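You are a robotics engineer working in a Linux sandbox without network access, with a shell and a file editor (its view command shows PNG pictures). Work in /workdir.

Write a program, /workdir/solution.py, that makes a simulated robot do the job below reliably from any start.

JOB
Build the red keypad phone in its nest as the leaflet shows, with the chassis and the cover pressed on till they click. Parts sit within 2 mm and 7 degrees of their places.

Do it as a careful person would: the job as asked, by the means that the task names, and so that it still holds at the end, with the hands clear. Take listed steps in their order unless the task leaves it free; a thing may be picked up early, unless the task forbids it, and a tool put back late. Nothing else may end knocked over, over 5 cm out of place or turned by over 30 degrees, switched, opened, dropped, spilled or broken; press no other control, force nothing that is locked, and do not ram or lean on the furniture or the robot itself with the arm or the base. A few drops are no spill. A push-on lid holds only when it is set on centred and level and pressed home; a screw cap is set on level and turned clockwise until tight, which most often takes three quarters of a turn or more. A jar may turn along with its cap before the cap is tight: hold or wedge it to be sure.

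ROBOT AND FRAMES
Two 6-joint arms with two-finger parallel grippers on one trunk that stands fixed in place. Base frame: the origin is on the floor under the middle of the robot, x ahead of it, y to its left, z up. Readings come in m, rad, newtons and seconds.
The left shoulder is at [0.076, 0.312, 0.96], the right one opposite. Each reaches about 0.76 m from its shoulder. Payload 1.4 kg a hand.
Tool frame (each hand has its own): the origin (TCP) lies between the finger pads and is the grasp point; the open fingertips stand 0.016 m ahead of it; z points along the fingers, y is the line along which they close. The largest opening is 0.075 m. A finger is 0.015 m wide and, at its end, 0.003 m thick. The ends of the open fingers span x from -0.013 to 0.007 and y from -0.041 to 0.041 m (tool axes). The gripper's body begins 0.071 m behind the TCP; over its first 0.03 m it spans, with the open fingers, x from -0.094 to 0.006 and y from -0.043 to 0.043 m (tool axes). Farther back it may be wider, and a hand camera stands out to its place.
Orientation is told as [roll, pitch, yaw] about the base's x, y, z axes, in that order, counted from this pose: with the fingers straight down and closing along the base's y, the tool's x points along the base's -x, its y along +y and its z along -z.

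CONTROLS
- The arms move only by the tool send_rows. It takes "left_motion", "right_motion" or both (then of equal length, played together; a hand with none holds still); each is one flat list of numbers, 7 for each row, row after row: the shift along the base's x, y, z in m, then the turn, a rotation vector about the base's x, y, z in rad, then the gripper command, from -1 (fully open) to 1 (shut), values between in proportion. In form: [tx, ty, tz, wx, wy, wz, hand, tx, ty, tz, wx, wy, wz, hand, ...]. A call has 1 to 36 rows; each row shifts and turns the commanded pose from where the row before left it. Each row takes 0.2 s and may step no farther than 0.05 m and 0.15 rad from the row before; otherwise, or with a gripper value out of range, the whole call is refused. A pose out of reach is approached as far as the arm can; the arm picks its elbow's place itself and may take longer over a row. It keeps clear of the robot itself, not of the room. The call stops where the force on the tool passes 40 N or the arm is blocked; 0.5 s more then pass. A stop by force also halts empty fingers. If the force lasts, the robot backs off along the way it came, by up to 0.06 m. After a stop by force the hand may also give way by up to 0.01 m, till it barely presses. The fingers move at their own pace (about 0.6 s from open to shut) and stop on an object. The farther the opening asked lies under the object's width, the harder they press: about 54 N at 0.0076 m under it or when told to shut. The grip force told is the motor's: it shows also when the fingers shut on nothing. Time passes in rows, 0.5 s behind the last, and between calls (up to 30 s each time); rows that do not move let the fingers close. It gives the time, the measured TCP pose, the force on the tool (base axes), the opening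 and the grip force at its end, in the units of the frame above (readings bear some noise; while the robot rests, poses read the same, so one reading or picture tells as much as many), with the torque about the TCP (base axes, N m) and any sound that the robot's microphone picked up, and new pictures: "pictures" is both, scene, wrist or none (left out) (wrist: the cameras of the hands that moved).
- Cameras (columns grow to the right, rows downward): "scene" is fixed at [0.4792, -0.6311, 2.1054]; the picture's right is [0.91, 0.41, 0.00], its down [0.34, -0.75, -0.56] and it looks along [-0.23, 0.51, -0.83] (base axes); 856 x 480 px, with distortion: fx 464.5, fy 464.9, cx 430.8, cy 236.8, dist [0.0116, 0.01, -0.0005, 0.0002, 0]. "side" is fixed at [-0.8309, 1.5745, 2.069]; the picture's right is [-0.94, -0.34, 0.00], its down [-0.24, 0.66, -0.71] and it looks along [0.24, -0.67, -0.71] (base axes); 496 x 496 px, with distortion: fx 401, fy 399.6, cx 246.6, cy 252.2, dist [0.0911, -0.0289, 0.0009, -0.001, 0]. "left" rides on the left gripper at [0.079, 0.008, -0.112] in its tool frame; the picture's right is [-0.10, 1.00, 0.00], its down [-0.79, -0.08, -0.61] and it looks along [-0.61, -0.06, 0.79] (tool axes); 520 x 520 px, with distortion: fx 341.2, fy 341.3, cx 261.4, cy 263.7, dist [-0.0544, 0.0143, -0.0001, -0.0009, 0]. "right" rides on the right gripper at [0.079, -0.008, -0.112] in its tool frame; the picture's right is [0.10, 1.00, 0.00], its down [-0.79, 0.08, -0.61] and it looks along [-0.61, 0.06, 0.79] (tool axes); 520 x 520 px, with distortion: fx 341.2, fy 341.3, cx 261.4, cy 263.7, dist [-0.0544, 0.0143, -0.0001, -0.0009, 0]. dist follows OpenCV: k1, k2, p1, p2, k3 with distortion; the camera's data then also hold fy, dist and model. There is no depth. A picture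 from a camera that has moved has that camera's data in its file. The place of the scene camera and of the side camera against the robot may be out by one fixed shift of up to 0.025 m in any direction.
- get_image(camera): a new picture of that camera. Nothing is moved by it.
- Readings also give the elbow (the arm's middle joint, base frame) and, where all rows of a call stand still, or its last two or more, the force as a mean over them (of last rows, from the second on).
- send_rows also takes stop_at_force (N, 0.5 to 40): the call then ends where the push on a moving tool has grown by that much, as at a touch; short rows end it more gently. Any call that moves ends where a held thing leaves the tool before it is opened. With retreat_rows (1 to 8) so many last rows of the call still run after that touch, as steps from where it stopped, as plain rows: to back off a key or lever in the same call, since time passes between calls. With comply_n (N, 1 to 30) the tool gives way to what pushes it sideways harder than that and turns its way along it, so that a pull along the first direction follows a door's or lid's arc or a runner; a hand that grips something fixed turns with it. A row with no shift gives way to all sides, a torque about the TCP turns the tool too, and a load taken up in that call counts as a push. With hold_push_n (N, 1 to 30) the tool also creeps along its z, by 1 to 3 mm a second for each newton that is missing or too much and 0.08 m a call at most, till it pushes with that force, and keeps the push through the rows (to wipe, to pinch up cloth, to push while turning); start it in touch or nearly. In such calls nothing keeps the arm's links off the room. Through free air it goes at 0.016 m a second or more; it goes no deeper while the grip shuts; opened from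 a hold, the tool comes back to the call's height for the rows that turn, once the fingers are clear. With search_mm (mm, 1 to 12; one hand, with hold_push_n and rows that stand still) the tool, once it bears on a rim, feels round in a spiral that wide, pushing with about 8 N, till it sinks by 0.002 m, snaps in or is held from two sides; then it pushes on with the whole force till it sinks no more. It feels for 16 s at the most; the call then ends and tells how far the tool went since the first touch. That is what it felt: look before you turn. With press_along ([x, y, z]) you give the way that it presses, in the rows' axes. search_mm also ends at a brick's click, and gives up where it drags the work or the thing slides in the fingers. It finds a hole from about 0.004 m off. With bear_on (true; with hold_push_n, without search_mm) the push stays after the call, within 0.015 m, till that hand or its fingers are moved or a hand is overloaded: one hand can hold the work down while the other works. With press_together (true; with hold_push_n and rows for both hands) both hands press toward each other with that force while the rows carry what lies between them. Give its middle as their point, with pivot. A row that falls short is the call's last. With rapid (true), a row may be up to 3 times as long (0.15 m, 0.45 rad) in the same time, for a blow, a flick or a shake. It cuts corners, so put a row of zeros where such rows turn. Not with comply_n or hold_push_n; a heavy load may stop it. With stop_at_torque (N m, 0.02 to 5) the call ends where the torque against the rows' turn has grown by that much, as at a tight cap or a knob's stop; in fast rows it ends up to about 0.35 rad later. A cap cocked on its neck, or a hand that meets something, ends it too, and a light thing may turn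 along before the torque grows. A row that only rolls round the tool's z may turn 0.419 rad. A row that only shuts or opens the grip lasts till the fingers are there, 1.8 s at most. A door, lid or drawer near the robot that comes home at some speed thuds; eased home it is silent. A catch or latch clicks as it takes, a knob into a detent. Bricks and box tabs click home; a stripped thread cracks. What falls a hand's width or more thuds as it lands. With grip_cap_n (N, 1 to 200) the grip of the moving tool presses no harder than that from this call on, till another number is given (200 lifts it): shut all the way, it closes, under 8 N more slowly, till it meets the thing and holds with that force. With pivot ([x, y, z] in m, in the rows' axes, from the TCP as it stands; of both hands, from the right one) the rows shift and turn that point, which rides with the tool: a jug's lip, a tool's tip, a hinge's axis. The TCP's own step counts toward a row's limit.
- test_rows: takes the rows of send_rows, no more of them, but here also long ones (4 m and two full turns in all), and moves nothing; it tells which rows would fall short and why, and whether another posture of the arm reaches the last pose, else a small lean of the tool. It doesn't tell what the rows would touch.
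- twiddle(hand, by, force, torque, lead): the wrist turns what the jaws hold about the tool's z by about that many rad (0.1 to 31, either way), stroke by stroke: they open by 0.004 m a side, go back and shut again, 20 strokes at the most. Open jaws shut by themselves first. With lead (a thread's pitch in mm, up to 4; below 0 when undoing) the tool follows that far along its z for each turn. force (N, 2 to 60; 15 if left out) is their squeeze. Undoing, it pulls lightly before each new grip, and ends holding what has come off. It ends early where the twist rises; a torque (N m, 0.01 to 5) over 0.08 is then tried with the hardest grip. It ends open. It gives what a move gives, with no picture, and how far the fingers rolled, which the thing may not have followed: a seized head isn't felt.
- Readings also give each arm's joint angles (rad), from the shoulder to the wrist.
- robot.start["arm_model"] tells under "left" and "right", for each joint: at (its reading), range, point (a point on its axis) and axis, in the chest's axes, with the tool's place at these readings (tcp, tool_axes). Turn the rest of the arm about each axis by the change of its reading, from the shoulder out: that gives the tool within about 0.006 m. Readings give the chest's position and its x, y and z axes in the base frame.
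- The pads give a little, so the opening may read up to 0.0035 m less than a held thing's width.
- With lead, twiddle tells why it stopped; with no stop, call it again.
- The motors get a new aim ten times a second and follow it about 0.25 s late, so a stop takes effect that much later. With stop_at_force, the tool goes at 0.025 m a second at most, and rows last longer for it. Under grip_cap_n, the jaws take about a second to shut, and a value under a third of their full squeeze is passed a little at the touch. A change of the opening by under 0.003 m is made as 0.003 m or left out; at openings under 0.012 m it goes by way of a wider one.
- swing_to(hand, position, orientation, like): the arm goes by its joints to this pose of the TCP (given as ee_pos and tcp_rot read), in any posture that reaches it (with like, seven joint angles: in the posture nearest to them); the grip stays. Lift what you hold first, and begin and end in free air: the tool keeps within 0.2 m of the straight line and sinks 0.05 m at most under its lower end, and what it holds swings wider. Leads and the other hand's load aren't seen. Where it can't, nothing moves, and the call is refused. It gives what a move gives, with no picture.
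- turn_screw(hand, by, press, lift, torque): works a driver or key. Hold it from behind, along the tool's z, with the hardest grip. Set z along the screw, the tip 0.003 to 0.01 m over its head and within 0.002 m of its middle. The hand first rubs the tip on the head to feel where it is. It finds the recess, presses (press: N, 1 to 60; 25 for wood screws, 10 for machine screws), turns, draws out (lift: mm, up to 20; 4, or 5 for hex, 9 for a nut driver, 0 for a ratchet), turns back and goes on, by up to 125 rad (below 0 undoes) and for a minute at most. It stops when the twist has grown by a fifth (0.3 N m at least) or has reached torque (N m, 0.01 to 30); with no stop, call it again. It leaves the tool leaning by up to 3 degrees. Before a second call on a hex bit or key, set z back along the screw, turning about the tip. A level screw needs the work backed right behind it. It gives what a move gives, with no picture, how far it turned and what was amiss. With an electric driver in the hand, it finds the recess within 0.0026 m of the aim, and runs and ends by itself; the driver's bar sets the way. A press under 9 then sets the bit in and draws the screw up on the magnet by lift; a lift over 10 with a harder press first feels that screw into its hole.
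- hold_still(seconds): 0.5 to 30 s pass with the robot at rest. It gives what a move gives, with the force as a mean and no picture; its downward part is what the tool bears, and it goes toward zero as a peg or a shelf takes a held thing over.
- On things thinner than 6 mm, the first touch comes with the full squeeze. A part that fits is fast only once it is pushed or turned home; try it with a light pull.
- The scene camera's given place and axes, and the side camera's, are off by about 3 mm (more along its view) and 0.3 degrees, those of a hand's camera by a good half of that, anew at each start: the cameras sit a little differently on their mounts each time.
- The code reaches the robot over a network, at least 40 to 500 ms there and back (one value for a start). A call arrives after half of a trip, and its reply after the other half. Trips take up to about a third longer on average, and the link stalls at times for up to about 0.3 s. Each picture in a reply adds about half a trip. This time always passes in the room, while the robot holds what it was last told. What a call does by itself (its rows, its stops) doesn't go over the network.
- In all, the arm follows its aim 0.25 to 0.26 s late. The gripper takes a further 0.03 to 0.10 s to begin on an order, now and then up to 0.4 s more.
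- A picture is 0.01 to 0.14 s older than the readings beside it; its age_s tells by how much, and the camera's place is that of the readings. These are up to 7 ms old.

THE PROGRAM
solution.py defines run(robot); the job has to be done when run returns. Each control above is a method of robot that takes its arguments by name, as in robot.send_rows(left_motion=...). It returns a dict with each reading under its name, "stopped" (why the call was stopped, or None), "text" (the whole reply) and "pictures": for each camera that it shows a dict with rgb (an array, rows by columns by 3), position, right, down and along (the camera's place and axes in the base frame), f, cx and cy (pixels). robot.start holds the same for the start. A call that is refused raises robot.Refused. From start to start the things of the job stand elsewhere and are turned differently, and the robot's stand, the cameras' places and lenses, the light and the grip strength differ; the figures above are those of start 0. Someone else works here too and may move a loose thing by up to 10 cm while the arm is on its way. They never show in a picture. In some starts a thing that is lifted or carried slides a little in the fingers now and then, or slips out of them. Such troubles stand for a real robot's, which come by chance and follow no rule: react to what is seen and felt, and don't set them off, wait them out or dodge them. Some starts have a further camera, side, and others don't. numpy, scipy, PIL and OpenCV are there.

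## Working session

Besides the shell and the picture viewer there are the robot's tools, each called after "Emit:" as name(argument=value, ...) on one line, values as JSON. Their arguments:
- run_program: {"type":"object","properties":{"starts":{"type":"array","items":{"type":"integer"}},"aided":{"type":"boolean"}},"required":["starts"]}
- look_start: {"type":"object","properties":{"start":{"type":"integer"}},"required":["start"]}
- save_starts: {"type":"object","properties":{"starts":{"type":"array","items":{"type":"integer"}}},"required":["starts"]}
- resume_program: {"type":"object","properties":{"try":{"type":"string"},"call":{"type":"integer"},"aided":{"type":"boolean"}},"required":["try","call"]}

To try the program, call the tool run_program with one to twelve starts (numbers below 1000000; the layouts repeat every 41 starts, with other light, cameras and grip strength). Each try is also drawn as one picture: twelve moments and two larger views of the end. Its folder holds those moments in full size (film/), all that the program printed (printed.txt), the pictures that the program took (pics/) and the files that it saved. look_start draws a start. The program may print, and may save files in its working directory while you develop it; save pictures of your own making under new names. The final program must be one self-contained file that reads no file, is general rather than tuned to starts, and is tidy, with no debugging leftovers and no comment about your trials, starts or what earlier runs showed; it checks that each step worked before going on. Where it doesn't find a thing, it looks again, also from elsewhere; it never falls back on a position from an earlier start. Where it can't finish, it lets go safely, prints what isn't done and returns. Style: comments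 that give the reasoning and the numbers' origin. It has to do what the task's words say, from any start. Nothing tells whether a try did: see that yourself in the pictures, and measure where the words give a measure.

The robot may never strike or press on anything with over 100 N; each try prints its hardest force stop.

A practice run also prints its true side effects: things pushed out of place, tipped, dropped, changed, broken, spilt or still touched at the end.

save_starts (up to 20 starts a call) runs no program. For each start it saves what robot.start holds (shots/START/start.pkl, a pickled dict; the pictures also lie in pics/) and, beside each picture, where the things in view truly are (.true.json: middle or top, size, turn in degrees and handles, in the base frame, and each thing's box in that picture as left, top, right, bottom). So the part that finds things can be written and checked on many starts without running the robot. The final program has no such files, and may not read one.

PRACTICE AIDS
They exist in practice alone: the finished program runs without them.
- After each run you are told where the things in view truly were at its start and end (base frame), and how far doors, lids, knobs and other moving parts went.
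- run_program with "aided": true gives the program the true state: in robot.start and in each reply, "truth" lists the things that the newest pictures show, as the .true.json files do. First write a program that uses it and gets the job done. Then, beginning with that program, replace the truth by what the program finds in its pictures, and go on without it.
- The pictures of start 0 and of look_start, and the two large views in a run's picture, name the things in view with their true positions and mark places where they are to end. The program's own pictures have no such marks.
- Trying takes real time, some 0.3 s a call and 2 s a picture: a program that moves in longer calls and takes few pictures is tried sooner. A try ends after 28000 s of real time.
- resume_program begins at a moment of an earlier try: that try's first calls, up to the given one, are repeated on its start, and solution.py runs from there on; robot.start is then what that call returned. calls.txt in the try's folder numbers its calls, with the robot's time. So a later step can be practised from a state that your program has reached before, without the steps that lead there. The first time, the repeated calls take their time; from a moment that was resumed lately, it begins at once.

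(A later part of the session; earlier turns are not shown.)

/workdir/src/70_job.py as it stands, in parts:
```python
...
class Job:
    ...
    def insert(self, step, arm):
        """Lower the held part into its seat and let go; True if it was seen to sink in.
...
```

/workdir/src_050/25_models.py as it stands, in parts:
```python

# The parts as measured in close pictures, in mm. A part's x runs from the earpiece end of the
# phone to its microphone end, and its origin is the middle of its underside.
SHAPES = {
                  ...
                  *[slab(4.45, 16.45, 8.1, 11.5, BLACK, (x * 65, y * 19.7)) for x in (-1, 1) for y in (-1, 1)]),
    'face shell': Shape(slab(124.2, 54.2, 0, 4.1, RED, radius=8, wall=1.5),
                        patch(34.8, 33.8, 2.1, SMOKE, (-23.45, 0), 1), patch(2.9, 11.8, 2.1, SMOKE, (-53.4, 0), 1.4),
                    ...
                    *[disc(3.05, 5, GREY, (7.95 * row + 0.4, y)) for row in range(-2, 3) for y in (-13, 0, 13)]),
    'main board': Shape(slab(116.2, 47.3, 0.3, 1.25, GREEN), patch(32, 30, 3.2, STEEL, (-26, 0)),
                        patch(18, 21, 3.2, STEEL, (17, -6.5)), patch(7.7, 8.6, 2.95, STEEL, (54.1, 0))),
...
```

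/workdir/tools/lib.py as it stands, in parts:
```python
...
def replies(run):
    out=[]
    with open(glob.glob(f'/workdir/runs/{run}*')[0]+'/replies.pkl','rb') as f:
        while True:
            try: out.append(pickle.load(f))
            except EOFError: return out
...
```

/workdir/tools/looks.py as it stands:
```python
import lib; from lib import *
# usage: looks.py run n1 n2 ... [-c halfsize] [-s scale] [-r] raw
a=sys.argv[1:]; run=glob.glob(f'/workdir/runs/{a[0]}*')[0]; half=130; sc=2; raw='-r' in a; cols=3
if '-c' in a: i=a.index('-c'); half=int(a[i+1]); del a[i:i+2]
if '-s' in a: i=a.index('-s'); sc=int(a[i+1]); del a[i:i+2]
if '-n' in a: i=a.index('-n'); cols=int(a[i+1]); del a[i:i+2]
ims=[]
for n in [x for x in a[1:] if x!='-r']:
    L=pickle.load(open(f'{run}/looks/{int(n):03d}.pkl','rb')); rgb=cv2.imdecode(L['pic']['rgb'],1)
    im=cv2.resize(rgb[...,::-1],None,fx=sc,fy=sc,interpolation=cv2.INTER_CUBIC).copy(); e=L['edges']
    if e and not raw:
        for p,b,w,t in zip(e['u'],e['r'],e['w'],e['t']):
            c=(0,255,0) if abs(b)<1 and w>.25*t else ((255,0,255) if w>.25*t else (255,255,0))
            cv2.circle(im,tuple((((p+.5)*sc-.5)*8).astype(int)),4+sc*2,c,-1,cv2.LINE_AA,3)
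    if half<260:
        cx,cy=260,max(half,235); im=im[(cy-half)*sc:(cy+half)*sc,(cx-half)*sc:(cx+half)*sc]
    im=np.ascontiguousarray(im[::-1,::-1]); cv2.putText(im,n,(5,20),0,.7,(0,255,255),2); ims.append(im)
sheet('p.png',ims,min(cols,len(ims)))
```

```bash
cd /workdir && python tools/looks.py 050_start159 65 66 76 77 78 79 -c 150 -s 2 -r && awk '/=== step 5 /{f=1} /=== step 6 /{f=0} f' runs/050_start159/log.txt | cut -c1-190; python - <<'E'
import sys; sys.path.insert(0,'tools')
from lib import *
last=None
for n,name,kw,o in replies('050_start159'):
    if 343<=n<=800 and o.get('truth'):
        T={t['name']:t for t in o['truth']}
        s=' | '.join(f"{k[:5]} {T[k]['centre'][0]*1000:.0f} {T[k]['centre'][1]*1000:.0f} {T[k]['foot_top_z'][0]*1000-740:.0f} t{T[k].get('tilt',0)}" for k in ('face shell','keypad','display','earpiece','microphone','main board') if k in T)
        if s!=last: print(n,s)
        last=s
E
```

```text
[382|64|562] === step 5 main board
[384|66|575] rest  [-0.5  0.0  0.1 -0.7  0.5 -0.2] lift 0.19 [7.1 5.5 3.3 4.0 4.9] 0.83 T[485 6 9 y-90 t0]
[384|66|575] rest  [-0.9  0.4  1.0  7.2  1.5  1.7] lift 2.16 [7.1 3.9 4.0 8.7 4.6] 0.73 T[484 113 9 y-90 t0]
[384|66|575] rest  [ 0.5  0.2 -0.0  0.3  0.0 -0.2] lift -0.02 [10.2  9.5  9.7  9.5  9.6] 0.87 T[485 35 9 y-90 t0]
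[384|66|575] rest  [ 0.1  0.1 -0.0  0.5 -0.1 -0.2] lift 0.06 [8.2 6.8 7.5 6.5 6.6] 0.78 T[485 83 9 y-90 t0]
[384|66|575] suspect earpiece
[386|68|597] rest  [-0.1 -0.2 -0.0 -0.1 -2.5 -0.0] lift 0.15 [7.4 6.1 5.6 5.8 4.9] 0.62 T[484 113 9 y-90 t0]
[387|68|597] grip left 180 -5 direct
[388|69|609] pick  [ 1.1 -1.9 29.2] (0.99 259) 0.76
[390|70|612]    weak look left mat None
[390|70|612] TROUBLE the left mat is not where it was T[448 290 10 y-92 t0]
[393|70|619] grip left 0 5 direct
[394|71|626] pick  [ 7.5 -2.1 30.7] (0.97 255) 0.81
[396|72|630] pick  [-1.9  0.5  1.4] (0.96 251) 0.79
[405|73|640] pick  [-1.8 -0.5 -0.3] (0.99 263) 0.80
[406|74|642] held  [-1.9 -0.0  0.1  0.2 -0.3 -0.3] slant 0.22 (0.97 224) opening -0.60 15.50 T[447 290 10 y-93 t0]
[407|75|647] over  [ 1.0  1.2 20.1  0.1 -0.5 -0.3] slid [ 0.0 -0.0 -0.1 -0.0 -0.0  0.0] (0.98 226) T[485 59 34 y-91 t0]
[410|76|651] hover [-0.1 -0.8  7.9 -0.1  0.2  0.1] slid [-0.1 -0.0  0.0  0.1 -0.0 -0.0] (0.99 225) T[483 60 22 y-90 t1]
[417|77|658] down  [-0.2 -0.8  0.5  0.2 -0.0  0.0] slid [ 0.0 -0.0 -0.0  0.1 -0.2  0.1] (0.99 206) T[483 60 14 y-90 t0]
[422|79|671] rest  [-0.5 -0.8  0.5  2.0  0.1 -0.0] lift 1.20 [8.2 7.7 7.7 8.2 7.6] 0.74 T[483 60 14 y-90 t0]
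343 face  484 60 8 t0 | keypa 485 35 10 t0 | displ 527 329 10 t0 | earpi 484 113 9 t0 | micro 485 6 9 t0 | main  448 290 10 t0
344 face  484 60 8 t0 | keypa 485 35 10 t1 | displ 527 329 10 t0 | earpi 484 113 9 t0 | micro 485 6 9 t0 | main  448 290 10 t0
345 face  484 60 8 t0 | keypa 485 35 9 t0 | displ 527 329 10 t0 | earpi 484 113 9 t0 | micro 485 6 9 t0 | main  448 290 10 t0
364 face  484 60 8 t0 | keypa 485 35 9 t0 | displ 527 329 10 t1 | earpi 484 113 9 t0 | micro 485 6 9 t0 | main  448 290 10 t0
365 face  484 60 8 t0 | keypa 485 35 9 t0 | displ 490 83 30 t1 | earpi 484 113 9 t0 | micro 485 6 9 t0 | main  448 290 10 t0
366 face  484 60 8 t0 | keypa 485 35 9 t0 | displ 484 84 19 t0 | earpi 484 113 9 t0 | micro 485 6 9 t0 | main  448 290 10 t0
367 face  484 60 8 t0 | keypa 485 35 9 t0 | displ 486 83 15 t1 | earpi 484 113 9 t0 | micro 485 6 9 t0 | main  448 290 10 t0
368 face  484 60 8 t0 | keypa 485 35 9 t0 | displ 486 83 14 t0 | earpi 484 113 9 t0 | micro 485 6 9 t0 | main  448 290 10 t0
369 face  484 60 8 t0 | keypa 485 35 9 t0 | displ 485 83 13 t0 | earpi 484 113 9 t0 | micro 485 6 9 t0 | main  448 290 10 t0
371 face  484 60 8 t0 | keypa 485 35 9 t0 | displ 485 83 13 t1 | earpi 484 113 9 t0 | micro 485 6 9 t0 | main  448 290 10 t0
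372 face  484 60 8 t0 | keypa 485 35 9 t0 | displ 485 83 12 t1 | earpi 484 113 9 t0 | micro 485 6 9 t0 | main  448 290 10 t0
373 face  484 60 8 t0 | keypa 485 35 9 t0 | displ 485 83 11 t1 | earpi 484 113 9 t0 | micro 485 6 9 t0 | main  448 290 10 t0
374 face  484 60 8 t0 | keypa 485 36 9 t0 | displ 485 83 10 t1 | earpi 484 113 9 t0 | micro 485 6 9 t0 | main  448 290 10 t0
375 face  484 60 8 t0 | keypa 485 35 9 t0 | displ 485 83 10 t1 | earpi 484 113 9 t0 | micro 485 6 9 t0 | main  448 290 10 t0
379 face  484 60 8 t0 | keypa 485 35 9 t0 | displ 485 83 9 t0 | earpi 484 113 9 t0 | micro 485 6 9 t0 | main  448 290 10 t0
406 face  484 60 8 t0 | keypa 485 35 9 t0 | displ 485 83 9 t0 | earpi 484 113 9 t0 | micro 485 6 9 t0 | main  447 290 10 t0
407 face  484 60 8 t0 | keypa 485 35 9 t0 | displ 485 83 9 t0 | earpi 484 113 9 t0 | micro 485 6 9 t0 | main  485 59 34 t0
408 face  484 60 8 t0 | keypa 485 35 9 t0 | displ 485 83 9 t0 | earpi 484 113 9 t0 | micro 485 6 9 t0 | main  482 61 22 t1
409 face  484 60 8 t0 | keypa 485 35 9 t0 | displ 485 83 9 t0 | earpi 484 113 9 t0 | micro 485 6 9 t0 | main  483 60 22 t1
411 face  484 60 8 t0 | keypa 485 35 9 t0 | displ 485 83 9 t0 | earpi 484 113 9 t0 | micro 485 6 9 t0 | main  484 59 21 t0
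412 face  484 60 8 t0 | keypa 485 35 9 t0 | displ 485 83 9 t0 | earpi 484 113 9 t0 | micro 485 6 9 t0 | main  484 60 19 t0
413 face  484 60 8 t0 | keypa 485 35 9 t0 | displ 485 83 9 t0 | earpi 484 113 9 t0 | micro 485 6 9 t0 | main  483 60 19 t0
414 face  484 60 8 t0 | keypa 485 35 9 t0 | displ 485 83 9 t0 | earpi 484 113 9 t0 | micro 485 6 9 t0 | main  484 60 18 t0
415 face  484 60 8 t0 | keypa 484 35 9 t0 | displ 484 83 9 t0 | earpi 484 113 9 t0 | micro 483 6 9 t0 | main  483 60 14 t0
476 face  484 60 8 t0 | keypa 484 35 9 t0 | displ 484 83 9 t0 | earpi 484 113 9 t0 | micro 483 6 9 t0 | main  483 60 14 t1
477 face  484 60 8 t0 | keypa 484 35 9 t0 | displ 484 83 9 t0 | earpi 484 113 9 t0 | micro 483 6 9 t0 | main  483 60 13 t6
478 face  484 60 8 t0 | keypa 484 35 9 t0 | displ 484 83 9 t0 | earpi 484 113 9 t0 | micro 483 6 9 t0 | main  483 60 14 t6
484 face  484 60 8 t0 | keypa 487 37 9 t3 | displ 484 83 9 t3 | earpi 484 113 9 t0 | micro 485 6 9 t0 | main  484 60 14 t4
485 face  484 60 8 t0 | keypa 487 37 9 t3 | displ 485 83 9 t2 | earpi 484 113 9 t0 | micro 485 6 9 t0 | main  484 60 14 t4
487 face  484 60 8 t0 | keypa 487 37 9 t3 | displ 485 83 9 t1 | earpi 484 113 9 t0 | micro 485 6 9 t0 | main  484 60 14 t4
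488 face  484 60 8 t0 | keypa 487 37 9 t3 | displ 485 83 9 t0 | earpi 484 113 9 t0 | micro 485 6 9 t0 | main  484 60 14 t4
493 face  484 60 8 t0 | keypa 487 36 10 t3 | displ 485 83 9 t0 | earpi 484 113 9 t0 | micro 485 6 9 t0 | main  484 59 14 t3
494 face  484 60 8 t0 | keypa 487 36 9 t3 | displ 484 83 9 t5 | earpi 484 113 9 t0 | micro 485 6 9 t0 | main  484 60 14 t5
495 face  484 60 8 t0 | keypa 487 36 10 t3 | displ 485 83 9 t0 | earpi 484 113 9 t0 | micro 485 6 9 t0 | main  484 59 14 t3
496 face  484 60 8 t0 | keypa 487 36 9 t3 | displ 484 83 9 t5 | earpi 484 113 9 t0 | micro 485 6 9 t0 | main  484 60 14 t5
497 face  484 60 8 t0 | keypa 487 36 10 t3 | displ 485 83 9 t0 | earpi 484 113 9 t0 | micro 485 6 9 t0 | main  484 59 14 t3
498 face  484 60 8 t0 | keypa 487 36 9 t3 | displ 484 83 9 t4 | earpi 484 113 9 t0 | micro 485 6 9 t0 | main  484 59 14 t4
499 face  485 60 8 t1 | keypa 487 36 10 t3 | displ 485 83 9 t1 | earpi 484 113 9 t1 | micro 485 6 9 t1 | main  484 59 14 t3
500 face  484 60 8 t0 | keypa 487 36 9 t3 | displ 485 83 9 t4 | earpi 484 113 9 t0 | micro 485 6 9 t0 | main  484 59 14 t4
501 face  484 60 8 t0 | keypa 487 36 9 t3 | displ 485 83 9 t0 | earpi 485 113 9 t0 | micro 485 6 9 t0 | main  484 59 14 t3
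502 face  484 60 8 t0 | keypa 487 36 9 t3 | displ 485 83 9 t0 | earpi 485 113 9 t0 | micro 485 6 9 t0 | main  484 59 14 t4
503 face  484 60 8 t0 | keypa 487 36 9 t3 | displ 485 83 9 t0 | earpi 484 113 9 t0 | micro 485 6 9 t0 | main  484 60 14 t4
504 face  484 60 8 t0 | keypa 487 36 9 t3 | displ 485 83 9 t0 | earpi 484 113 9 t0 | micro 485 6 9 t0 | main  484 60 14 t2
505 face  484 60 8 t0 | keypa 487 36 9 t3 | displ 485 83 9 t0 | earpi 484 113 9 t0 | micro 485 6 9 t0 | main  484 60 14 t4
507 face  484 60 8 t0 | keypa 486 37 9 t3 | displ 484 83 9 t0 | earpi 484 113 9 t0 | micro 484 6 9 t0 | main  483 60 14 t2
509 face  484 60 8 t0 | keypa 486 37 9 t3 | displ 484 83 9 t0 | earpi 484 113 9 t0 | micro 484 6 9 t0 | main  483 60 14 t3
527 face  484 60 8 t0 | keypa 486 37 9 t3 | displ 484 83 9 t0 | earpi 484 113 9 t0 | micro 484 6 9 t0 | main  483 60 14 t6
530 face  484 60 8 t0 | keypa 487 37 9 t3 | displ 485 84 9 t0 | earpi 485 113 9 t0 | micro 484 6 9 t0 | main  484 60 14 t3
531 face  484 60 8 t0 | keypa 487 37 9 t3 | displ 485 84 9 t0 | earpi 485 113 9 t0 | micro 484 6 9 t0 | main  484 60 14 t2
532 face  484 60 8 t0 | keypa 487 37 9 t3 | displ 485 84 9 t0 | earpi 485 113 9 t0 | micro 484 6 9 t0 | main  484 60 14 t4
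536 face  484 60 8 t0 | keypa 487 37 9 t3 | displ 485 84 9 t0 | earpi 485 113 9 t0 | micro 484 6 9 t0 | main  484 60 14 t3
537 face  484 60 8 t0 | keypa 487 37 9 t3 | displ 485 84 9 t0 | earpi 485 113 9 t0 | micro 484 6 9 t0 | main  484 60 14 t4
538 face  484 60 8 t0 | keypa 487 37 9 t3 | displ 485 84 9 t0 | earpi 485 113 9 t0 | micro 484 6 9 t0 | main  484 60 14 t3
539 face  484 60 8 t0 | keypa 487 37 9 t3 | displ 485 84 9 t1 | earpi 485 113 9 t0 | micro 484 6 9 t0 | main  484 60 14 t4
540 face  484 60 8 t0 | keypa 487 37 9 t3 | displ 484 84 9 t0 | earpi 484 113 9 t0 | micro 484 7 9 t0 | main  483 61 14 t3
542 face  484 60 8 t0 | keypa 487 37 9 t3 | displ 484 84 9 t0 | earpi 484 113 9 t0 | micro 484 7 9 t0 | main  483 61 14 t2
544 face  484 61 8 t0 | keypa 486 37 9 t3 | displ 484 84 9 t0 | earpi 484 114 9 t0 | micro 484 7 9 t0 | main  483 61 14 t3
545 face  484 60 8 t0 | keypa 486 37 9 t3 | displ 484 84 9 t0 | earpi 484 114 9 t0 | micro 484 7 9 t0 | main  483 61 14 t3
547 face  484 60 8 t0 | keypa 486 37 9 t3 | displ 484 84 9 t0 | earpi 484 114 9 t0 | micro 484 7 9 t0 | main  483 61 14 t4
548 face  484 60 8 t0 | keypa 486 37 9 t3 | displ 484 84 9 t0 | earpi 484 114 9 t0 | micro 484 7 9 t0 | main  483 61 14 t3
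558 face  484 60 8 t0 | keypa 487 37 9 t3 | displ 485 84 9 t0 | earpi 485 114 9 t0 | micro 484 7 9 t0 | main  484 61 14 t2
560 face  484 60 8 t0 | keypa 487 37 9 t3 | displ 485 84 9 t0 | earpi 485 114 9 t0 | micro 484 7 9 t0 | main  484 61 14 t3
564 face  484 60 8 t0 | keypa 487 37 9 t3 | displ 485 84 9 t0 | earpi 485 114 9 t0 | micro 484 7 9 t0 | main  484 61 14 t2
565 face  484 60 8 t0 | keypa 487 37 9 t3 | displ 485 84 9 t0 | earpi 485 114 9 t0 | micro 484 7 9 t0 | main  484 61 14 t3
566 face  484 60 8 t0 | keypa 487 37 9 t3 | displ 485 84 9 t0 | earpi 485 114 9 t0 | micro 484 7 9 t0 | main  484 61 14 t2
567 face  484 60 8 t0 | keypa 487 37 9 t3 | displ 485 84 9 t0 | earpi 485 114 9 t0 | micro 484 7 9 t0 | main  484 61 14 t3
570 face  484 60 8 t0 | keypa 487 37 9 t3 | displ 485 84 9 t0 | earpi 485 114 9 t0 | micro 484 7 9 t0 | main  484 61 14 t4
571 face  484 60 8 t0 | keypa 487 36 9 t3 | displ 485 83 9 t0 | earpi 485 113 9 t0 | micro 484 6 9 t0 | main  484 60 14 t3
572 face  484 60 8 t0 | keypa 487 36 9 t3 | displ 485 83 9 t0 | earpi 485 113 9 t0 | micro 484 6 9 t0 | main  484 60 14 t5
573 face  485 60 8 t1 | keypa 487 36 10 t3 | displ 485 83 9 t1 | earpi 485 113 9 t1 | micro 485 6 9 t1 | main  484 59 14 t3
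574 face  484 60 8 t0 | keypa 487 36 9 t3 | displ 484 83 9 t5 | earpi 485 113 9 t0 | micro 485 6 9 t0 | main  484 59 14 t5
575 face  484 60 8 t0 | keypa 487 36 10 t3 | displ 485 83 9 t0 | earpi 485 113 9 t0 | micro 485 6 9 t0 | main  484 59 14 t3
576 face  484 60 8 t0 | keypa 486 36 9 t3 | displ 484 84 9 t6 | earpi 485 113 9 t0 | micro 485 6 9 t0 | main  484 60 14 t6
577 face  484 60 8 t1 | keypa 487 36 10 t2 | displ 485 83 9 t1 | earpi 485 113 10 t1 | micro 485 6 10 t1 | main  484 59 15 t2
578 face  484 60 8 t0 | keypa 487 36 9 t3 | displ 485 84 9 t2 | earpi 484 113 9 t0 | micro 484 6 9 t0 | main  484 60 13 t6
579 face  484 60 8 t0 | keypa 487 36 9 t3 | displ 485 83 9 t0 | earpi 485 113 9 t0 | micro 484 6 9 t0 | main  484 59 14 t3
581 face  484 60 8 t0 | keypa 487 36 9 t3 | displ 485 83 9 t0 | earpi 485 113 9 t0 | micro 484 6 9 t0 | main  484 59 14 t4
583 face  484 60 8 t0 | keypa 487 36 9 t3 | displ 485 83 9 t0 | earpi 485 113 9 t0 | micro 484 6 9 t0 | main  484 59 14 t5
584 face  484 60 8 t0 | keypa 486 36 9 t3 | displ 484 84 9 t0 | earpi 484 113 9 t0 | micro 484 6 9 t0 | main  483 60 14 t2
585 face  484 60 8 t0 | keypa 486 36 9 t3 | displ 484 84 9 t0 | earpi 484 113 9 t0 | micro 484 6 9 t0 | main  483 60 14 t3
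597 face  484 60 8 t0 | keypa 486 36 9 t3 | displ 484 84 9 t0 | earpi 484 113 9 t0 | micro 484 6 9 t0 | main  483 61 14 t3
599 face  484 60 8 t0 | keypa 486 36 9 t3 | displ 484 84 9 t0 | earpi 484 113 9 t0 | micro 484 6 9 t0 | main  483 61 14 t4
600 face  484 60 8 t0 | keypa 487 36 9 t3 | displ 484 84 9 t0 | earpi 484 113 9 t0 | micro 484 6 9 t0 | main  484 61 14 t3
602 face  484 60 8 t0 | keypa 487 36 9 t3 | displ 484 84 9 t0 | earpi 484 113 9 t0 | micro 484 6 9 t0 | main  484 61 14 t4
603 face  484 60 8 t0 | keypa 487 36 9 t3 | displ 484 84 9 t0 | earpi 484 113 9 t0 | micro 484 6 9 t0 | main  484 60 14 t4
610 face  484 60 8 t0 | keypa 487 36 9 t3 | displ 484 84 9 t0 | earpi 484 113 9 t0 | micro 484 6 9 t0 | main  484 60 14 t3
614 face  484 60 8 t0 | keypa 487 36 9 t3 | displ 485 84 9 t0 | earpi 485 113 9 t0 | micro 484 6 9 t0 | main  484 60 14 t4
615 face  485 60 8 t1 | keypa 487 36 10 t3 | displ 485 83 9 t1 | earpi 485 113 9 t1 | micro 484 5 10 t1 | main  484 59 14 t3
616 face  484 60 8 t0 | keypa 487 36 9 t3 | displ 485 83 9 t5 | earpi 485 113 9 t0 | micro 484 6 9 t0 | main  484 60 14 t5
617 face  485 60 8 t1 | keypa 487 36 10 t3 | displ 485 83 9 t1 | earpi 485 113 9 t1 | micro 484 6 9 t1 | main  484 59 14 t3
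618 face  484 60 8 t0 | keypa 487 36 9 t3 | displ 485 83 9 t0 | earpi 485 113 9 t0 | micro 484 6 9 t0 | main  484 59 14 t4
619 face  485 60 8 t1 | keypa 487 36 10 t2 | displ 485 83 9 t1 | earpi 485 113 10 t1 | micro 484 6 10 t1 | main  484 59 15 t2
620 face  484 60 8 t0 | keypa 487 36 9 t3 | displ 485 84 9 t0 | earpi 484 113 9 t0 | micro 484 6 9 t0 | main  484 60 14 t5
621 face  485 60 8 t1 | keypa 487 36 10 t2 | displ 485 83 9 t1 | earpi 485 113 10 t1 | micro 484 6 10 t1 | main  484 59 15 t2
622 face  484 60 8 t0 | keypa 486 36 9 t3 | displ 484 83 9 t0 | earpi 484 113 9 t0 | micro 484 6 9 t0 | main  483 60 14 t4
623 face  484 60 8 t0 | keypa 487 36 9 t3 | displ 485 83 9 t0 | earpi 484 112 9 t0 | micro 485 6 9 t0 | main  484 59 14 t4
625 face  484 60 8 t0 | keypa 487 36 9 t3 | displ 485 83 9 t0 | earpi 484 112 9 t0 | micro 485 6 9 t0 | main  484 59 14 t3
628 face  484 60 8 t0 | keypa 486 36 9 t3 | displ 484 83 9 t0 | earpi 484 113 9 t0 | micro 484 6 9 t0 | main  483 60 14 t3
630 face  484 60 8 t0 | keypa 486 36 9 t3 | displ 484 83 9 t0 | earpi 484 113 9 t0 | micro 484 6 9 t0 | main  483 61 14 t3
640 face  484 60 8 t0 | keypa 486 36 9 t3 | displ 485 84 9 t2 | earpi 485 113 9 t0 | micro 484 7 9 t0 | main  484 61 14 t3
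642 face  484 60 8 t0 | keypa 487 36 9 t3 | displ 485 84 9 t2 | earpi 485 113 9 t0 | micro 484 7 9 t0 | main  484 61 14 t3
644 face  485 60 8 t0 | keypa 487 36 9 t3 | displ 485 84 9 t2 | earpi 485 113 9 t0 | micro 484 7 9 t0 | main  484 61 14 t4
645 face  485 60 8 t0 | keypa 487 36 9 t3 | displ 485 84 9 t2 | earpi 485 113 9 t0 | micro 484 6 9 t0 | main  484 61 14 t4
659 face  484 60 8 t0 | keypa 486 36 9 t3 | displ 485 84 9 t4 | earpi 485 113 9 t0 | micro 484 7 9 t0 | main  484 61 14 t4
660 face  484 60 8 t0 | keypa 487 35 10 t3 | displ 485 83 9 t0 | earpi 485 112 9 t0 | micro 484 6 9 t0 | main  484 59 14 t3
661 face  484 60 8 t0 | keypa 487 35 9 t3 | displ 485 83 9 t5 | earpi 485 112 9 t0 | micro 484 6 9 t0 | main  484 59 14 t5
662 face  485 60 8 t1 | keypa 487 35 10 t3 | displ 485 83 9 t1 | earpi 485 112 9 t1 | micro 484 6 9 t1 | main  484 59 14 t3
663 face  484 60 8 t0 | keypa 487 35 9 t3 | displ 484 83 9 t4 | earpi 485 112 9 t0 | micro 484 6 9 t0 | main  484 59 14 t4
664 face  485 60 8 t1 | keypa 487 35 10 t2 | displ 485 83 9 t1 | earpi 485 112 10 t1 | micro 484 6 10 t1 | main  484 59 15 t2
665 face  484 60 8 t0 | keypa 487 35 9 t3 | displ 485 83 9 t4 | earpi 485 112 9 t0 | micro 484 6 9 t0 | main  484 59 14 t4
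666 face  485 60 8 t1 | keypa 487 35 10 t2 | displ 485 83 9 t1 | earpi 485 112 10 t1 | micro 484 6 10 t1 | main  484 59 15 t2
667 face  484 60 8 t0 | keypa 487 36 9 t3 | displ 485 84 9 t1 | earpi 484 114 9 t0 | micro 485 7 9 t0 | main  484 60 14 t5
668 face  484 60 8 t0 | keypa 487 36 9 t3 | displ 485 83 9 t0 | earpi 484 113 9 t0 | micro 485 6 9 t0 | main  484 59 14 t3
669 face  484 60 8 t0 | keypa 487 36 9 t3 | displ 485 83 9 t0 | earpi 484 113 9 t0 | micro 485 6 9 t0 | main  484 59 14 t4
670 face  484 60 8 t0 | keypa 487 36 9 t3 | displ 485 84 9 t0 | earpi 484 113 9 t0 | micro 485 6 9 t0 | main  484 60 14 t3
672 face  484 60 8 t0 | keypa 487 36 9 t3 | displ 485 84 9 t0 | earpi 484 114 9 t0 | micro 484 6 9 t0 | main  484 60 14 t3
675 face  484 60 8 t0 | keypa 487 36 9 t3 | displ 485 84 9 t0 | earpi 484 114 9 t0 | micro 484 6 9 t0 | main  484 61 14 t3
679 face  484 60 8 t0 | keypa 487 36 9 t3 | displ 485 84 9 t0 | earpi 484 113 9 t0 | micro 484 6 9 t0 | main  484 60 14 t3
682 face  484 60 8 t0 | keypa 487 36 9 t3 | displ 485 84 9 t0 | earpi 484 113 9 t0 | micro 484 6 9 t0 | main  484 60 14 t2
686 face  484 60 8 t0 | keypa 487 36 9 t3 | displ 485 84 9 t0 | earpi 484 113 9 t0 | micro 484 6 9 t0 | main  484 60 14 t3
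691 face  484 60 8 t0 | keypa 487 36 10 t3 | displ 485 84 9 t0 | earpi 484 113 9 t0 | micro 484 6 9 t0 | main  484 60 14 t2
694 face  484 60 8 t0 | keypa 487 36 9 t3 | displ 485 84 9 t4 | earpi 484 113 9 t0 | micro 484 6 9 t0 | main  484 60 14 t4
695 face  485 60 8 t1 | keypa 487 36 10 t2 | displ 485 83 9 t1 | earpi 485 113 10 t1 | micro 485 6 10 t1 | main  484 60 15 t2
696 face  484 60 8 t0 | keypa 487 36 9 t3 | displ 485 83 9 t5 | earpi 485 113 9 t0 | micro 485 6 9 t0 | main  484 60 14 t5
697 face  485 60 8 t1 | keypa 487 36 10 t2 | displ 485 83 9 t1 | earpi 485 113 10 t1 | micro 485 6 10 t1 | main  484 59 15 t2
698 face  484 60 8 t0 | keypa 487 36 9 t3 | displ 484 83 9 t5 | earpi 485 113 9 t0 | micro 485 6 9 t0 | main  484 59 14 t5
699 face  485 60 8 t2 | keypa 487 36 10 t2 | displ 485 83 9 t2 | earpi 485 113 10 t2 | micro 485 6 10 t2 | main  484 59 15 t2
700 face  484 60 8 t0 | keypa 487 36 9 t3 | displ 484 84 9 t5 | earpi 484 113 9 t0 | micro 485 6 9 t0 | main  484 60 14 t5
701 face  484 60 8 t2 | keypa 487 35 10 t2 | displ 485 83 9 t2 | earpi 485 113 10 t2 | micro 485 5 10 t2 | main  484 59 15 t2
702 face  484 60 8 t0 | keypa 487 37 9 t3 | displ 484 84 9 t5 | earpi 484 114 9 t0 | micro 484 7 9 t0 | main  483 60 14 t5
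703 face  484 60 8 t0 | keypa 487 36 9 t3 | displ 485 83 9 t0 | earpi 485 113 9 t0 | micro 484 6 9 t0 | main  484 59 14 t3
720 face  484 59 8 t0 | keypa 487 36 9 t3 | displ 485 83 9 t0 | earpi 485 113 9 t0 | micro 485 6 9 t0 | main  484 59 14 t3
723 face  484 60 8 t0 | keypa 487 36 9 t3 | displ 485 83 9 t0 | earpi 485 113 9 t0 | micro 485 6 9 t0 | main  484 59 14 t3
731 face  484 60 8 t0 | keypa 487 36 9 t3 | displ 485 83 9 t0 | earpi 485 113 9 t0 | micro 485 6 9 t0 | main  484 59 14 t4
734 face  484 60 8 t0 | keypa 487 36 9 t3 | displ 485 83 9 t0 | earpi 485 113 9 t0 | micro 485 6 9 t0 | main  484 59 14 t3
736 face  484 59 8 t0 | keypa 487 36 9 t3 | displ 485 83 9 t0 | earpi 485 113 9 t0 | micro 485 6 9 t0 | main  484 59 14 t3
738 face  484 60 8 t0 | keypa 487 36 9 t3 | displ 485 83 9 t0 | earpi 485 113 9 t0 | micro 485 6 9 t0 | main  484 59 14 t3
759 face  484 59 8 t0 | keypa 487 36 9 t3 | displ 485 83 9 t0 | earpi 485 113 9 t0 | micro 485 6 9 t0 | main  484 59 14 t3
762 face  484 60 8 t0 | keypa 487 36 9 t3 | displ 484 83 9 t0 | earpi 485 113 9 t0 | micro 485 6 9 t0 | main  484 59 14 t3
783 face  484 60 8 t0 | keypa 487 36 9 t3 | displ 484 83 9 t0 | earpi 485 113 9 t0 | micro 485 6 9 t0 | main  484 60 14 t3
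```

View /workdir/view/p.png

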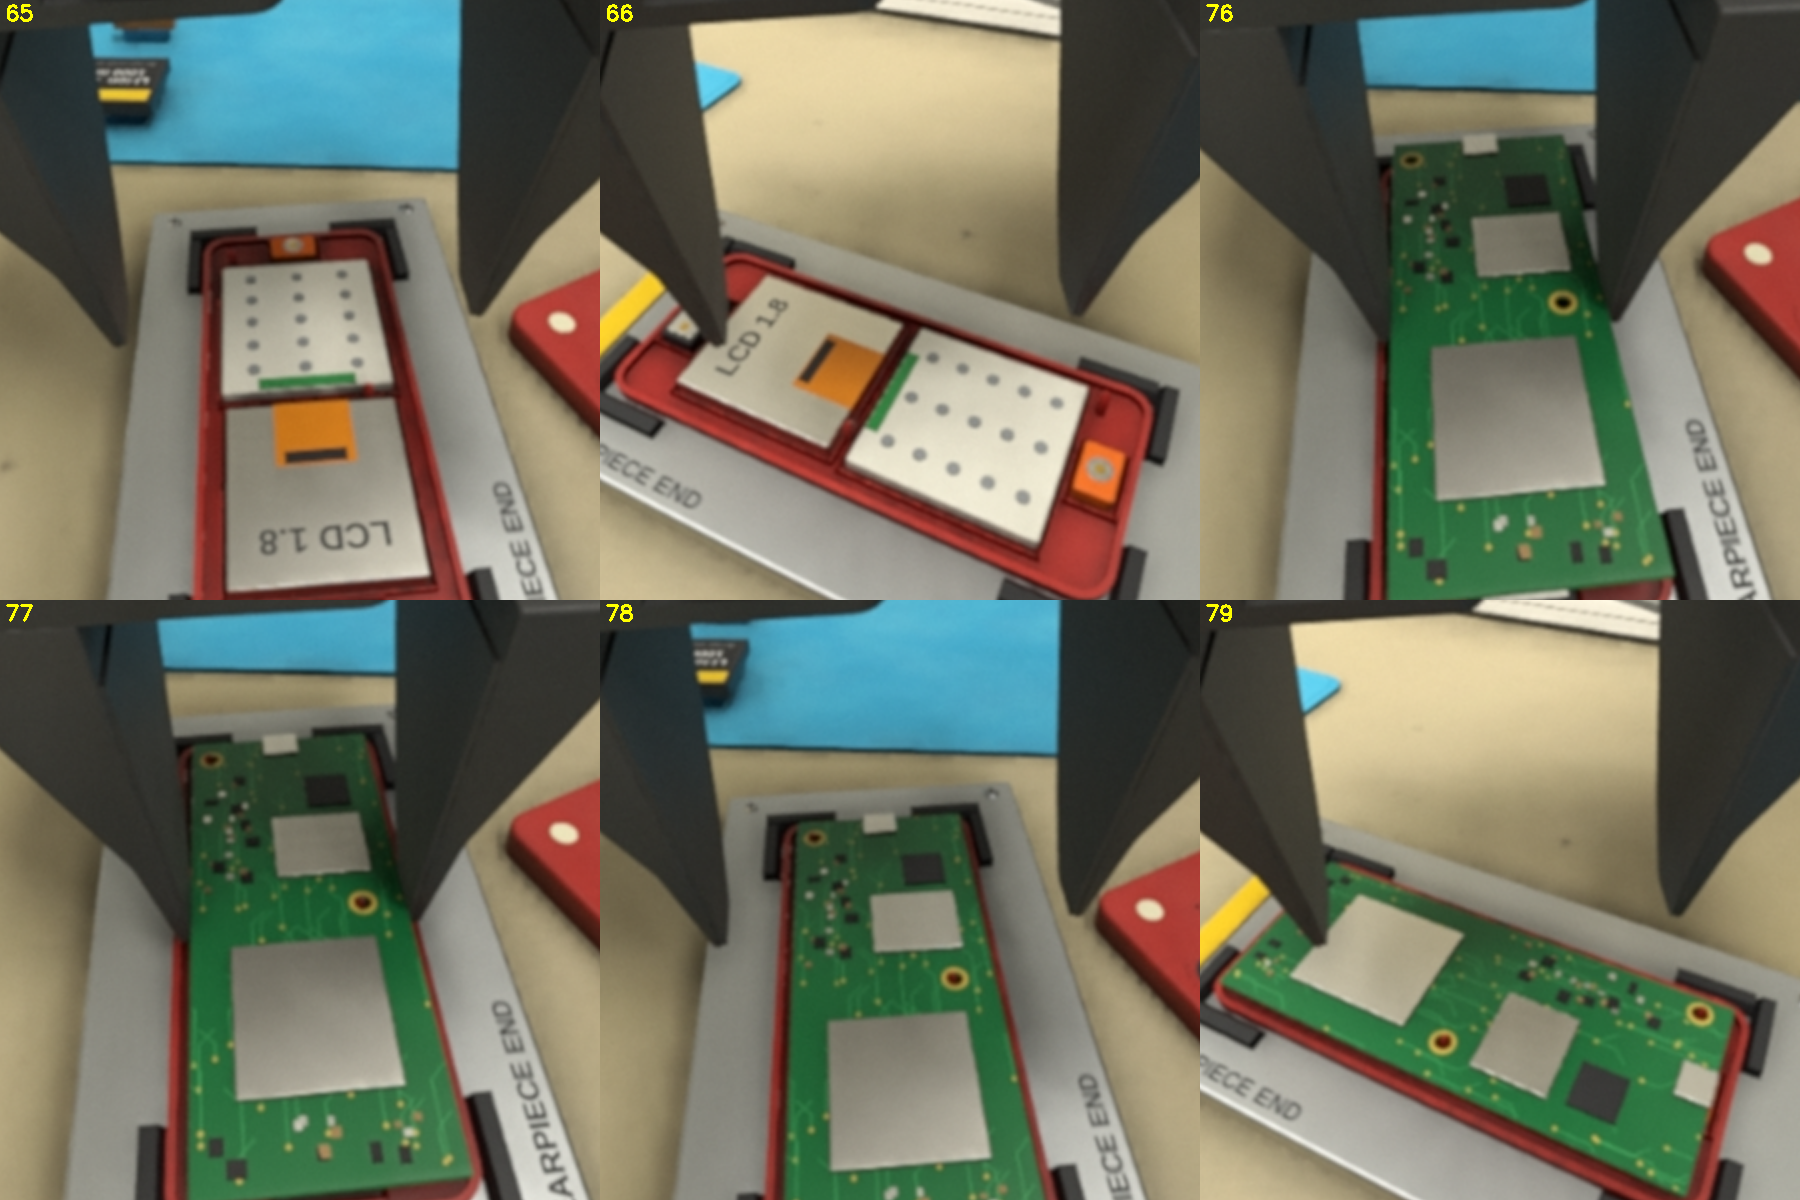

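```bash
cd /workdir && awk '/=== step 6 /{f=1} f' runs/050_start159/log.txt | sed -n 14,50p | cut -c1-170; for s in 146 147 149 150 151 152 154 155 156 157; do echo "-- $s"; awk '/=== step 6 /{f=1} /=== step 7 /{f=0} f' runs/050_start$s/log.txt | grep -E 'hover|stir|down |rest |pressed' | sed -E 's/slid \[[^]]*\]//' | cut -c1-130 | head -14; done
```

```text
[464|90|752] held  [-0.5  0.0  0.3  0.1  0.4 -0.1] slant 0 (0.76 282) opening -0.40 20.80 T[355 115 0 y150 t4]
[465|91|758] over  [ 2.1  3.7 20.5  0.5  0.4 -1.2] slid [-0.0  0.0 -0.1 -0.1  0.1 -0.2] (0.76 268) T[488 58 33 y-91 t0]
[474|92|768] hover [-0.7  0.4  4.8  0.1  0.4 -0.1] slid [-0.1  0.1 -0.0  0.0  0.4 -0.2] (0.77 267) T[485 61 17 y-90 t1]
[492|92|787]   stir 5.00 0.34 [0.9 0.1 0.9] [1.1 0.5 2.1]
[493|92|789]   stir 6.50 1.42 [-0.6 -2.3  1.3] [0.1 0.3 2.0]
[494|92|790]   stir 7.08 1.42 [0.9 0.1 1.4] [1.7 0.7 1.7]
[495|92|792]   stir 7.67 1.40 [-0.7 -2.2  1.1] [-4.2  0.4  2.2]
[496|92|794]   stir 8.27 1.61 [0.9 0.6 1.0] [2.2 1.5 2.4]
[497|92|796]   stir 8.66 1.76 [-1.1 -2.3  1.1] [-6.3  2.5  3.4]
[498|92|798]   stir 8.90 1.88 [1.3 0.6 0.4] [-4.8  3.5  2.3]
[499|92|800]   stir 9.01 1.54 [-0.0 -2.2  1.1] [-4.6  1.6  3.1]
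[500|92|802]   stir 9.47 1.48 [1.2 0.5 0.7] [0.1 1.5 2.7]
[502|93|807] down  [ 0.9  0.6  1.5 -0.0  1.4  0.2] slid [-0.1 -0.0  0.4 -0.4  2.6 -0.1] (0.76 284) T[485 59 13 y-90 t1]
[511|94|817] hover [ 1.4 -1.8  3.7 -0.3  0.0  0.0] slid [-0.1  0.0  0.4 -0.2  2.7 -0.0] (0.76 282) T[482 59 15 y-90 t1]
[518|95|825] hover [-0.0 -0.4  4.9 -0.2  0.1  0.1] slid [-0.1  0.0  0.4 -0.3  2.8 -0.0] (0.77 279) T[484 61 17 y-90 t1]
[536|96|843] down  [0.2 0.7 1.5 0.1 1.3 0.1] slid [-0.2 -0.0  0.4 -0.3  4.2 -0.0] (0.77 284) T[485 60 13 y-90 t1]
[552|97|858] hover [-0.4 -0.8  5.0 -0.2  0.2 -0.2] slid [-0.2  0.0  0.5 -0.3  4.5 -0.1] (0.77 275) T[483 61 17 y-90 t1]
[570|97|877]   stir 5.00 0.81 [1.6 0.6 1.3] [1.5 0.7 3.3]
[571|97|879]   stir 6.19 1.10 [ 0.5 -1.2  1.7] [-3.9  1.3  3.1]
[572|97|880]   stir 7.10 1.19 [1.8 0.7 1.4] [1.8 0.7 2.2]
[573|97|882]   stir 7.90 1.26 [ 0.4 -1.3  1.7] [-4.1  1.3  3.0]
[574|97|884]   stir 8.64 1.37 [1.9 0.9 1.6] [2.2 0.3 2.6]
[575|97|886]   stir 9.27 1.44 [ 0.3 -1.4  1.7] [-4.0  0.9  2.6]
[576|97|888]   stir 9.83 1.60 [1.1 1.7 1.4] [0.0 0.6 2.4]
[577|97|890]   stir 10.23 1.81 [ 0.2 -1.8  1.9] [-4.3  1.7  2.8]
[578|97|892]   stir 10.42 1.86 [1.7 1.5 1.6] [-1.0  1.5  2.1]
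[580|98|897] down  [ 0.9  0.5  1.7 -0.2  1.2 -0.0] slid [-0.3 -0.1  0.7 -0.7  6.1  0.1] (0.75 269) T[485 60 12 y-90 t1]
[595|99|913] hover [ 0.1 -0.8  3.5  0.3  0.1 -0.2] slid [-0.4 -0.0  0.6 -0.4  6.2  0.0] (0.74 271) T[483 60 15 y-90 t1]
[614|99|932]   stir 5.00 1.16 [1.5 0.2 1.4] [ 1.7 -0.1  2.3]
[615|99|934]   stir 5.84 1.21 [ 0.3 -1.9  2.1] [-4.3  0.7  2.5]
[616|99|936]   stir 6.63 1.42 [1.8 0.5 1.5] [0.8 1.4 1.9]
[617|99|938]   stir 7.21 1.14 [ 0.9 -1.6  2.2] [-0.4  1.2  2.4]
[618|99|940]   stir 8.07 1.25 [2.1 0.6 1.8] [4.2 0.1 1.8]
[619|99|942]   stir 8.82 1.17 [ 1.3 -1.6  2.3] [-0.6  0.5  3.5]
[620|99|943]   stir 9.65 1.40 [1.3 1.2 2.0] [1.4 0.8 1.7]
[621|99|945]   stir 10.25 1.79 [ 0.2 -2.2  2.3] [-3.0  0.2  2.3]
[622|99|947]   stir 10.46 2.29 [1.5 2.2 2.3] [ 2.3 -1.2  0.9]
-- 146
[328|82|681] rest  [ 0.2  0.5  0.0  0.2 -0.0 -0.1] lift 0.01 [10.2  9.7  9.7  9.7  9.7] 0.70 T[434 -90 14 y-90 t0]
[353|88|731] hover [-1.1  0.2  4.2 -0.4 -0.1 -0.4]  (0.74 255) T[434 -87 15 y-90 t1]
[361|88|741]   stir 5.00 0.71 [-0.3  0.3 -0.2] [-1.9 -1.4  3.8]
[363|89|747] down  [-0.3  0.6  0.2  0.2  0.4 -0.2]  (0.76 266) T[435 -89 13 y-90 t0]
[368|91|761] rest  [-0.4  0.1 -0.6  1.5  0.5  0.0] lift 0.11 [5.8 4.9 5.4 5.3 4.9] 0.95 T[434 -89 13 y-90 t0]
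[383|92|797] pressed {'snap'} T[434 -89 13 y-90 t0]
-- 147
[303|71|514] rest  [-0.1 -0.1  0.0  0.6 -0.0  0.1] lift 0.15 [10.1  9.4  9.6  9.6  9.5] 0.77 T[384 60 14 y-90 t0]
[468|80|629] hover [-1.4 -1.1  3.2 -0.0  0.3  0.3]  (0.73 253) T[382 62 15 y-89 t1]
[484|80|644]   stir 5.00 1.41 [-3.5 -0.5  1.6] [2.9 4.0 2.6]
[485|80|646]   stir 5.59 2.20 [-1.2 -4.2  1.1] [-3.0 -3.1  1.8]
[486|80|648]   stir 5.40 2.04 [-4.8 -2.2  2.4] [3.0 3.6 2.7]
[487|80|649]   stir 5.36 2.18 [-2.1 -5.6  1.2] [-2.8 -3.4  0.1]
[488|80|651]   stir 5.18 1.73 [-4.0 -2.8  2.1] [3.4 3.5 3.1]
[489|80|653]   stir 5.44 1.93 [-0.7 -4.7  1.8] [2.6 3.0 1.1]
[490|80|655]   stir 5.51 1.45 [-2.0 -2.2  2.0] [3.3 3.0 1.1]
[491|80|656]   stir 6.06 1.98 [ 0.2 -5.3  1.1] [-5.4 -7.4  1.4]
[492|80|658]   stir 6.08 1.93 [-2.1 -2.4  2.0] [2.9 3.1 4.3]
[494|81|663] down  [-1.3  5.0  1.8  1.5  0.3 -0.1]  (0.71 239) T[389 62 14 y-90 t2]
[515|82|682] hover [-1.8  1.0  7.8 -0.0  0.3  0.2]  (0.73 260) T[385 62 20 y-90 t0]
[520|83|688] hover [-0.0  0.7  5.6  0.2  0.1 -0.1]  (0.74 267) T[384 60 18 y-90 t1]
-- 149
[260|78|577] rest  [0.2 0.3 0.0 0.4 0.0 0.4] lift 0.06 [10.0  9.4  9.5  9.4  9.5] 0.76 T[435 60 14 y-90 t0]
[332|96|744] hover [-0.2  0.3  4.1 -0.0  0.1  0.0]  (0.77 278) T[434 60 17 y-90 t1]
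[343|97|757] down  [ 0.8  0.2 -0.2 -0.0  0.4 -0.1]  (0.79 287) T[434 59 12 y-90 t1]
[348|99|772] rest  [ 0.8  0.2 -0.4  0.3 -0.2 -0.1] lift -0.43 [6.8 6.3 6.2 6.4 6.4] 0.95 T[434 60 13 y-90 t0]
[360|100|805] pressed {'snap'} T[434 60 13 y-90 t0]
-- 150
[573|132|1032] rest  [ 0.2 -0.3  0.1  0.5  0.0 -0.1] lift 0.15 [9.6 8.9 9.2 9.2 9.0] 0.74 T[383 110 14 y-90 t0]
[612|138|1086] hover [-0.4  0.4  2.8  0.3  0.1 -0.2]  (0.75 276) T[384 112 15 y-90 t1]
[617|139|1093] down  [ 0.4  0.6  1.0  0.2 -0.2 -0.2]  (0.77 282) T[384 111 13 y-90 t1]
[622|141|1112] rest  [-0.3  0.9 -0.1  0.2 -0.1 -0.3] lift -0.07 [7.1 6.3 6.3 6.3 6.2] 0.96 T[384 111 13 y-90 t0]
[632|142|1138] pressed {'snap'} T[384 111 13 y-90 t0]
-- 151
[293|73|599] rest  [-0.3  0.6  0.1  0.5 -0.0  0.1] lift 0.16 [10.0  9.5  9.5  9.5  9.3] 0.74 T[435 10 14 y-90 t0]
[325|79|670] hover [-0.1 -0.7  5.0 -0.1  0.1  0.1]  (0.69 230) T[433 10 17 y-90 t1]
[341|79|690]   stir 5.00 0.56 [-1.4  0.3  1.1] [5.8 4.4 2.3]
[342|79|692]   stir 6.44 1.82 [ 0.8 -2.6  1.1] [-8.0 -6.0  2.9]
[343|79|694]   stir 6.62 1.75 [-1.3  0.2  1.6] [6.4 5.5 1.1]
[344|79|696]   stir 6.87 1.70 [ 0.9 -2.4  1.1] [-6.1 -5.1  3.0]
[345|79|699]   stir 7.17 1.80 [-1.6  0.2  1.6] [2.3 2.9 2.9]
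[346|79|701]   stir 7.36 1.98 [ 1.3 -2.5  1.2] [-4.1 -3.4  2.5]
[347|79|703]   stir 7.38 2.23 [-1.7  0.8  1.5] [3.1 1.8 3.2]
[348|79|705]   stir 7.15 2.09 [ 1.0 -2.4  0.8] [-9.0 -6.9  1.6]
[349|79|707]   stir 7.06 1.79 [-0.8  0.7  1.6] [2.7 2.1 3.8]
[351|80|712] down  [0.8 1.1 1.2 0.3 1.6 0.3]  (0.71 239) T[435 9 12 y-90 t2]
[356|82|729] rest  [0.2 0.2 0.5 1.4 1.1 0.8] lift 1.91 [6.7 5.9 6.0 6.0 6.2] 0.95 T[434 10 12 y-89 t2]
[397|89|815] hover [0.2 0.6 6.6 0.1 0.0 0.1]  (0.71 261) T[435 10 19 y-90 t1]
-- 152
[247|64|474] rest  [-0.3  0.5  0.0  0.6  0.0  0.0] lift 0.13 [10.0  9.5  9.4  9.5  9.5] 0.75 T[385 -40 14 y-90 t0]
[276|73|537] hover [ 1.5  1.7  4.6  0.0 -1.1 -0.0]  (0.79 285) T[385 -41 15 y-90 t3]
[289|74|550] hover [ 0.2 -0.7  4.2  0.0 -0.2  0.0]  (0.78 278) T[383 -40 16 y-90 t1]
[296|75|558] down  [-0.2 -0.5  0.6  0.2 -0.0  0.0]  (0.79 282) T[383 -39 13 y-90 t1]
[301|77|575] rest  [-0.3 -0.7 -0.4  0.1  0.5  0.0] lift -0.15 [6.4 5.8 5.7 5.8 5.6] 0.96 T[383 -39 13 y-90 t0]
[313|78|611] pressed {'snap'} T[383 -39 13 y-90 t0]
-- 154
[253|70|506] rest  [-0.4 -0.7  0.1  0.8 -0.0  0.2] lift 0.24 [9.9 9.4 9.5 9.5 8.9] 0.73 T[433 110 14 y-90 t0]
[278|76|544] hover [-1.3  0.6  3.0  0.1 -0.3  0.4]  (0.75 283) T[435 112 15 y-90 t1]
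[284|76|552]   stir 5.00 0.36 [ 0.6 -0.0 -0.3] [ 0.7 -0.9  2.5]
[286|77|557] down  [ 0.7  0.7  0.1  0.0  0.7 -0.3]  (0.75 281) T[435 110 13 y-90 t0]
[291|79|577] rest  [ 0.4  0.7 -0.3  0.5 -0.2 -0.5] lift -0.20 [6.8 6.3 6.7 6.6 6.7] 0.95 T[435 110 13 y-90 t0]
[302|80|607] pressed {'snap'} T[435 110 13 y-90 t0]
-- 155
[238|68|467] rest  [-0.2  0.5 -0.0  0.4 -0.0 -0.1] lift -0.01 [10.0  9.4  9.5  9.5  9.5] 0.75 T[385 -40 14 y-90 t0]
[262|74|521] hover [-1.1 -0.2  4.2 -0.1 -0.3  0.0]  (0.71 247) T[384 -38 16 y-90 t1]
[270|75|530] down  [-0.5 -0.0  0.5  0.1 -0.1  0.4]  (0.72 255) T[384 -39 13 y-90 t1]
[275|77|545] rest  [-0.8 -0.2 -0.5  0.4  0.4  0.4] lift -0.38 [6.7 5.8 5.9 6.1 6.0] 0.96 T[384 -39 13 y-90 t0]
[287|78|579] pressed {'snap'} T[384 -39 13 y-90 t0]
-- 156
[286|70|652] rest  [-0.8 -0.3  0.0  0.8 -0.0  0.2] lift 0.21 [9.9 9.1 9.4 9.3 9.2] 0.76 T[484 11 14 y-90 t0]
[306|76|707] hover [-1.2 -0.4  4.4 -0.3 -0.2 -0.1]  (0.65 187) T[484 11 16 y-90 t1]
[309|77|712] down  [-0.8 -0.8  0.4  0.4  0.1 -0.1]  (0.65 191) T[483 11 13 y-90 t1]
[314|79|728] rest  [-0.2 -1.0 -0.2 -0.1  0.3  0.3] lift -0.19 [5.9 4.8 5.1 4.8 5.2] 0.96 T[483 10 13 y-90 t0]
[329|80|772] pressed {'snap'} T[483 10 13 y-90 t0]
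-- 157
[270|66|467] rest  [ 0.3 -0.4 -0.0  0.5 -0.0  0.2] lift 0.05 [9.7 9.1 9.0 9.4 9.2] 0.77 T[384 9 14 y-90 t0]
[293|72|510] hover [0.9 0.5 5.7 0.3 0.2 0.2]  (0.71 244) T[385 10 18 y-90 t1]
[297|73|515] down  [ 0.5  0.3  0.8  0.1 -0.1 -0.2]  (0.73 249) T[385 10 13 y-90 t1]
[302|75|529] rest  [ 0.2  0.1 -0.4  0.3  0.5 -0.1] lift -0.14 [6.1 5.5 5.2 5.4 5.3] 0.96 T[385 10 13 y-90 t0]
[322|76|570] pressed {'snap'} T[385 10 13 y-90 t0]
```

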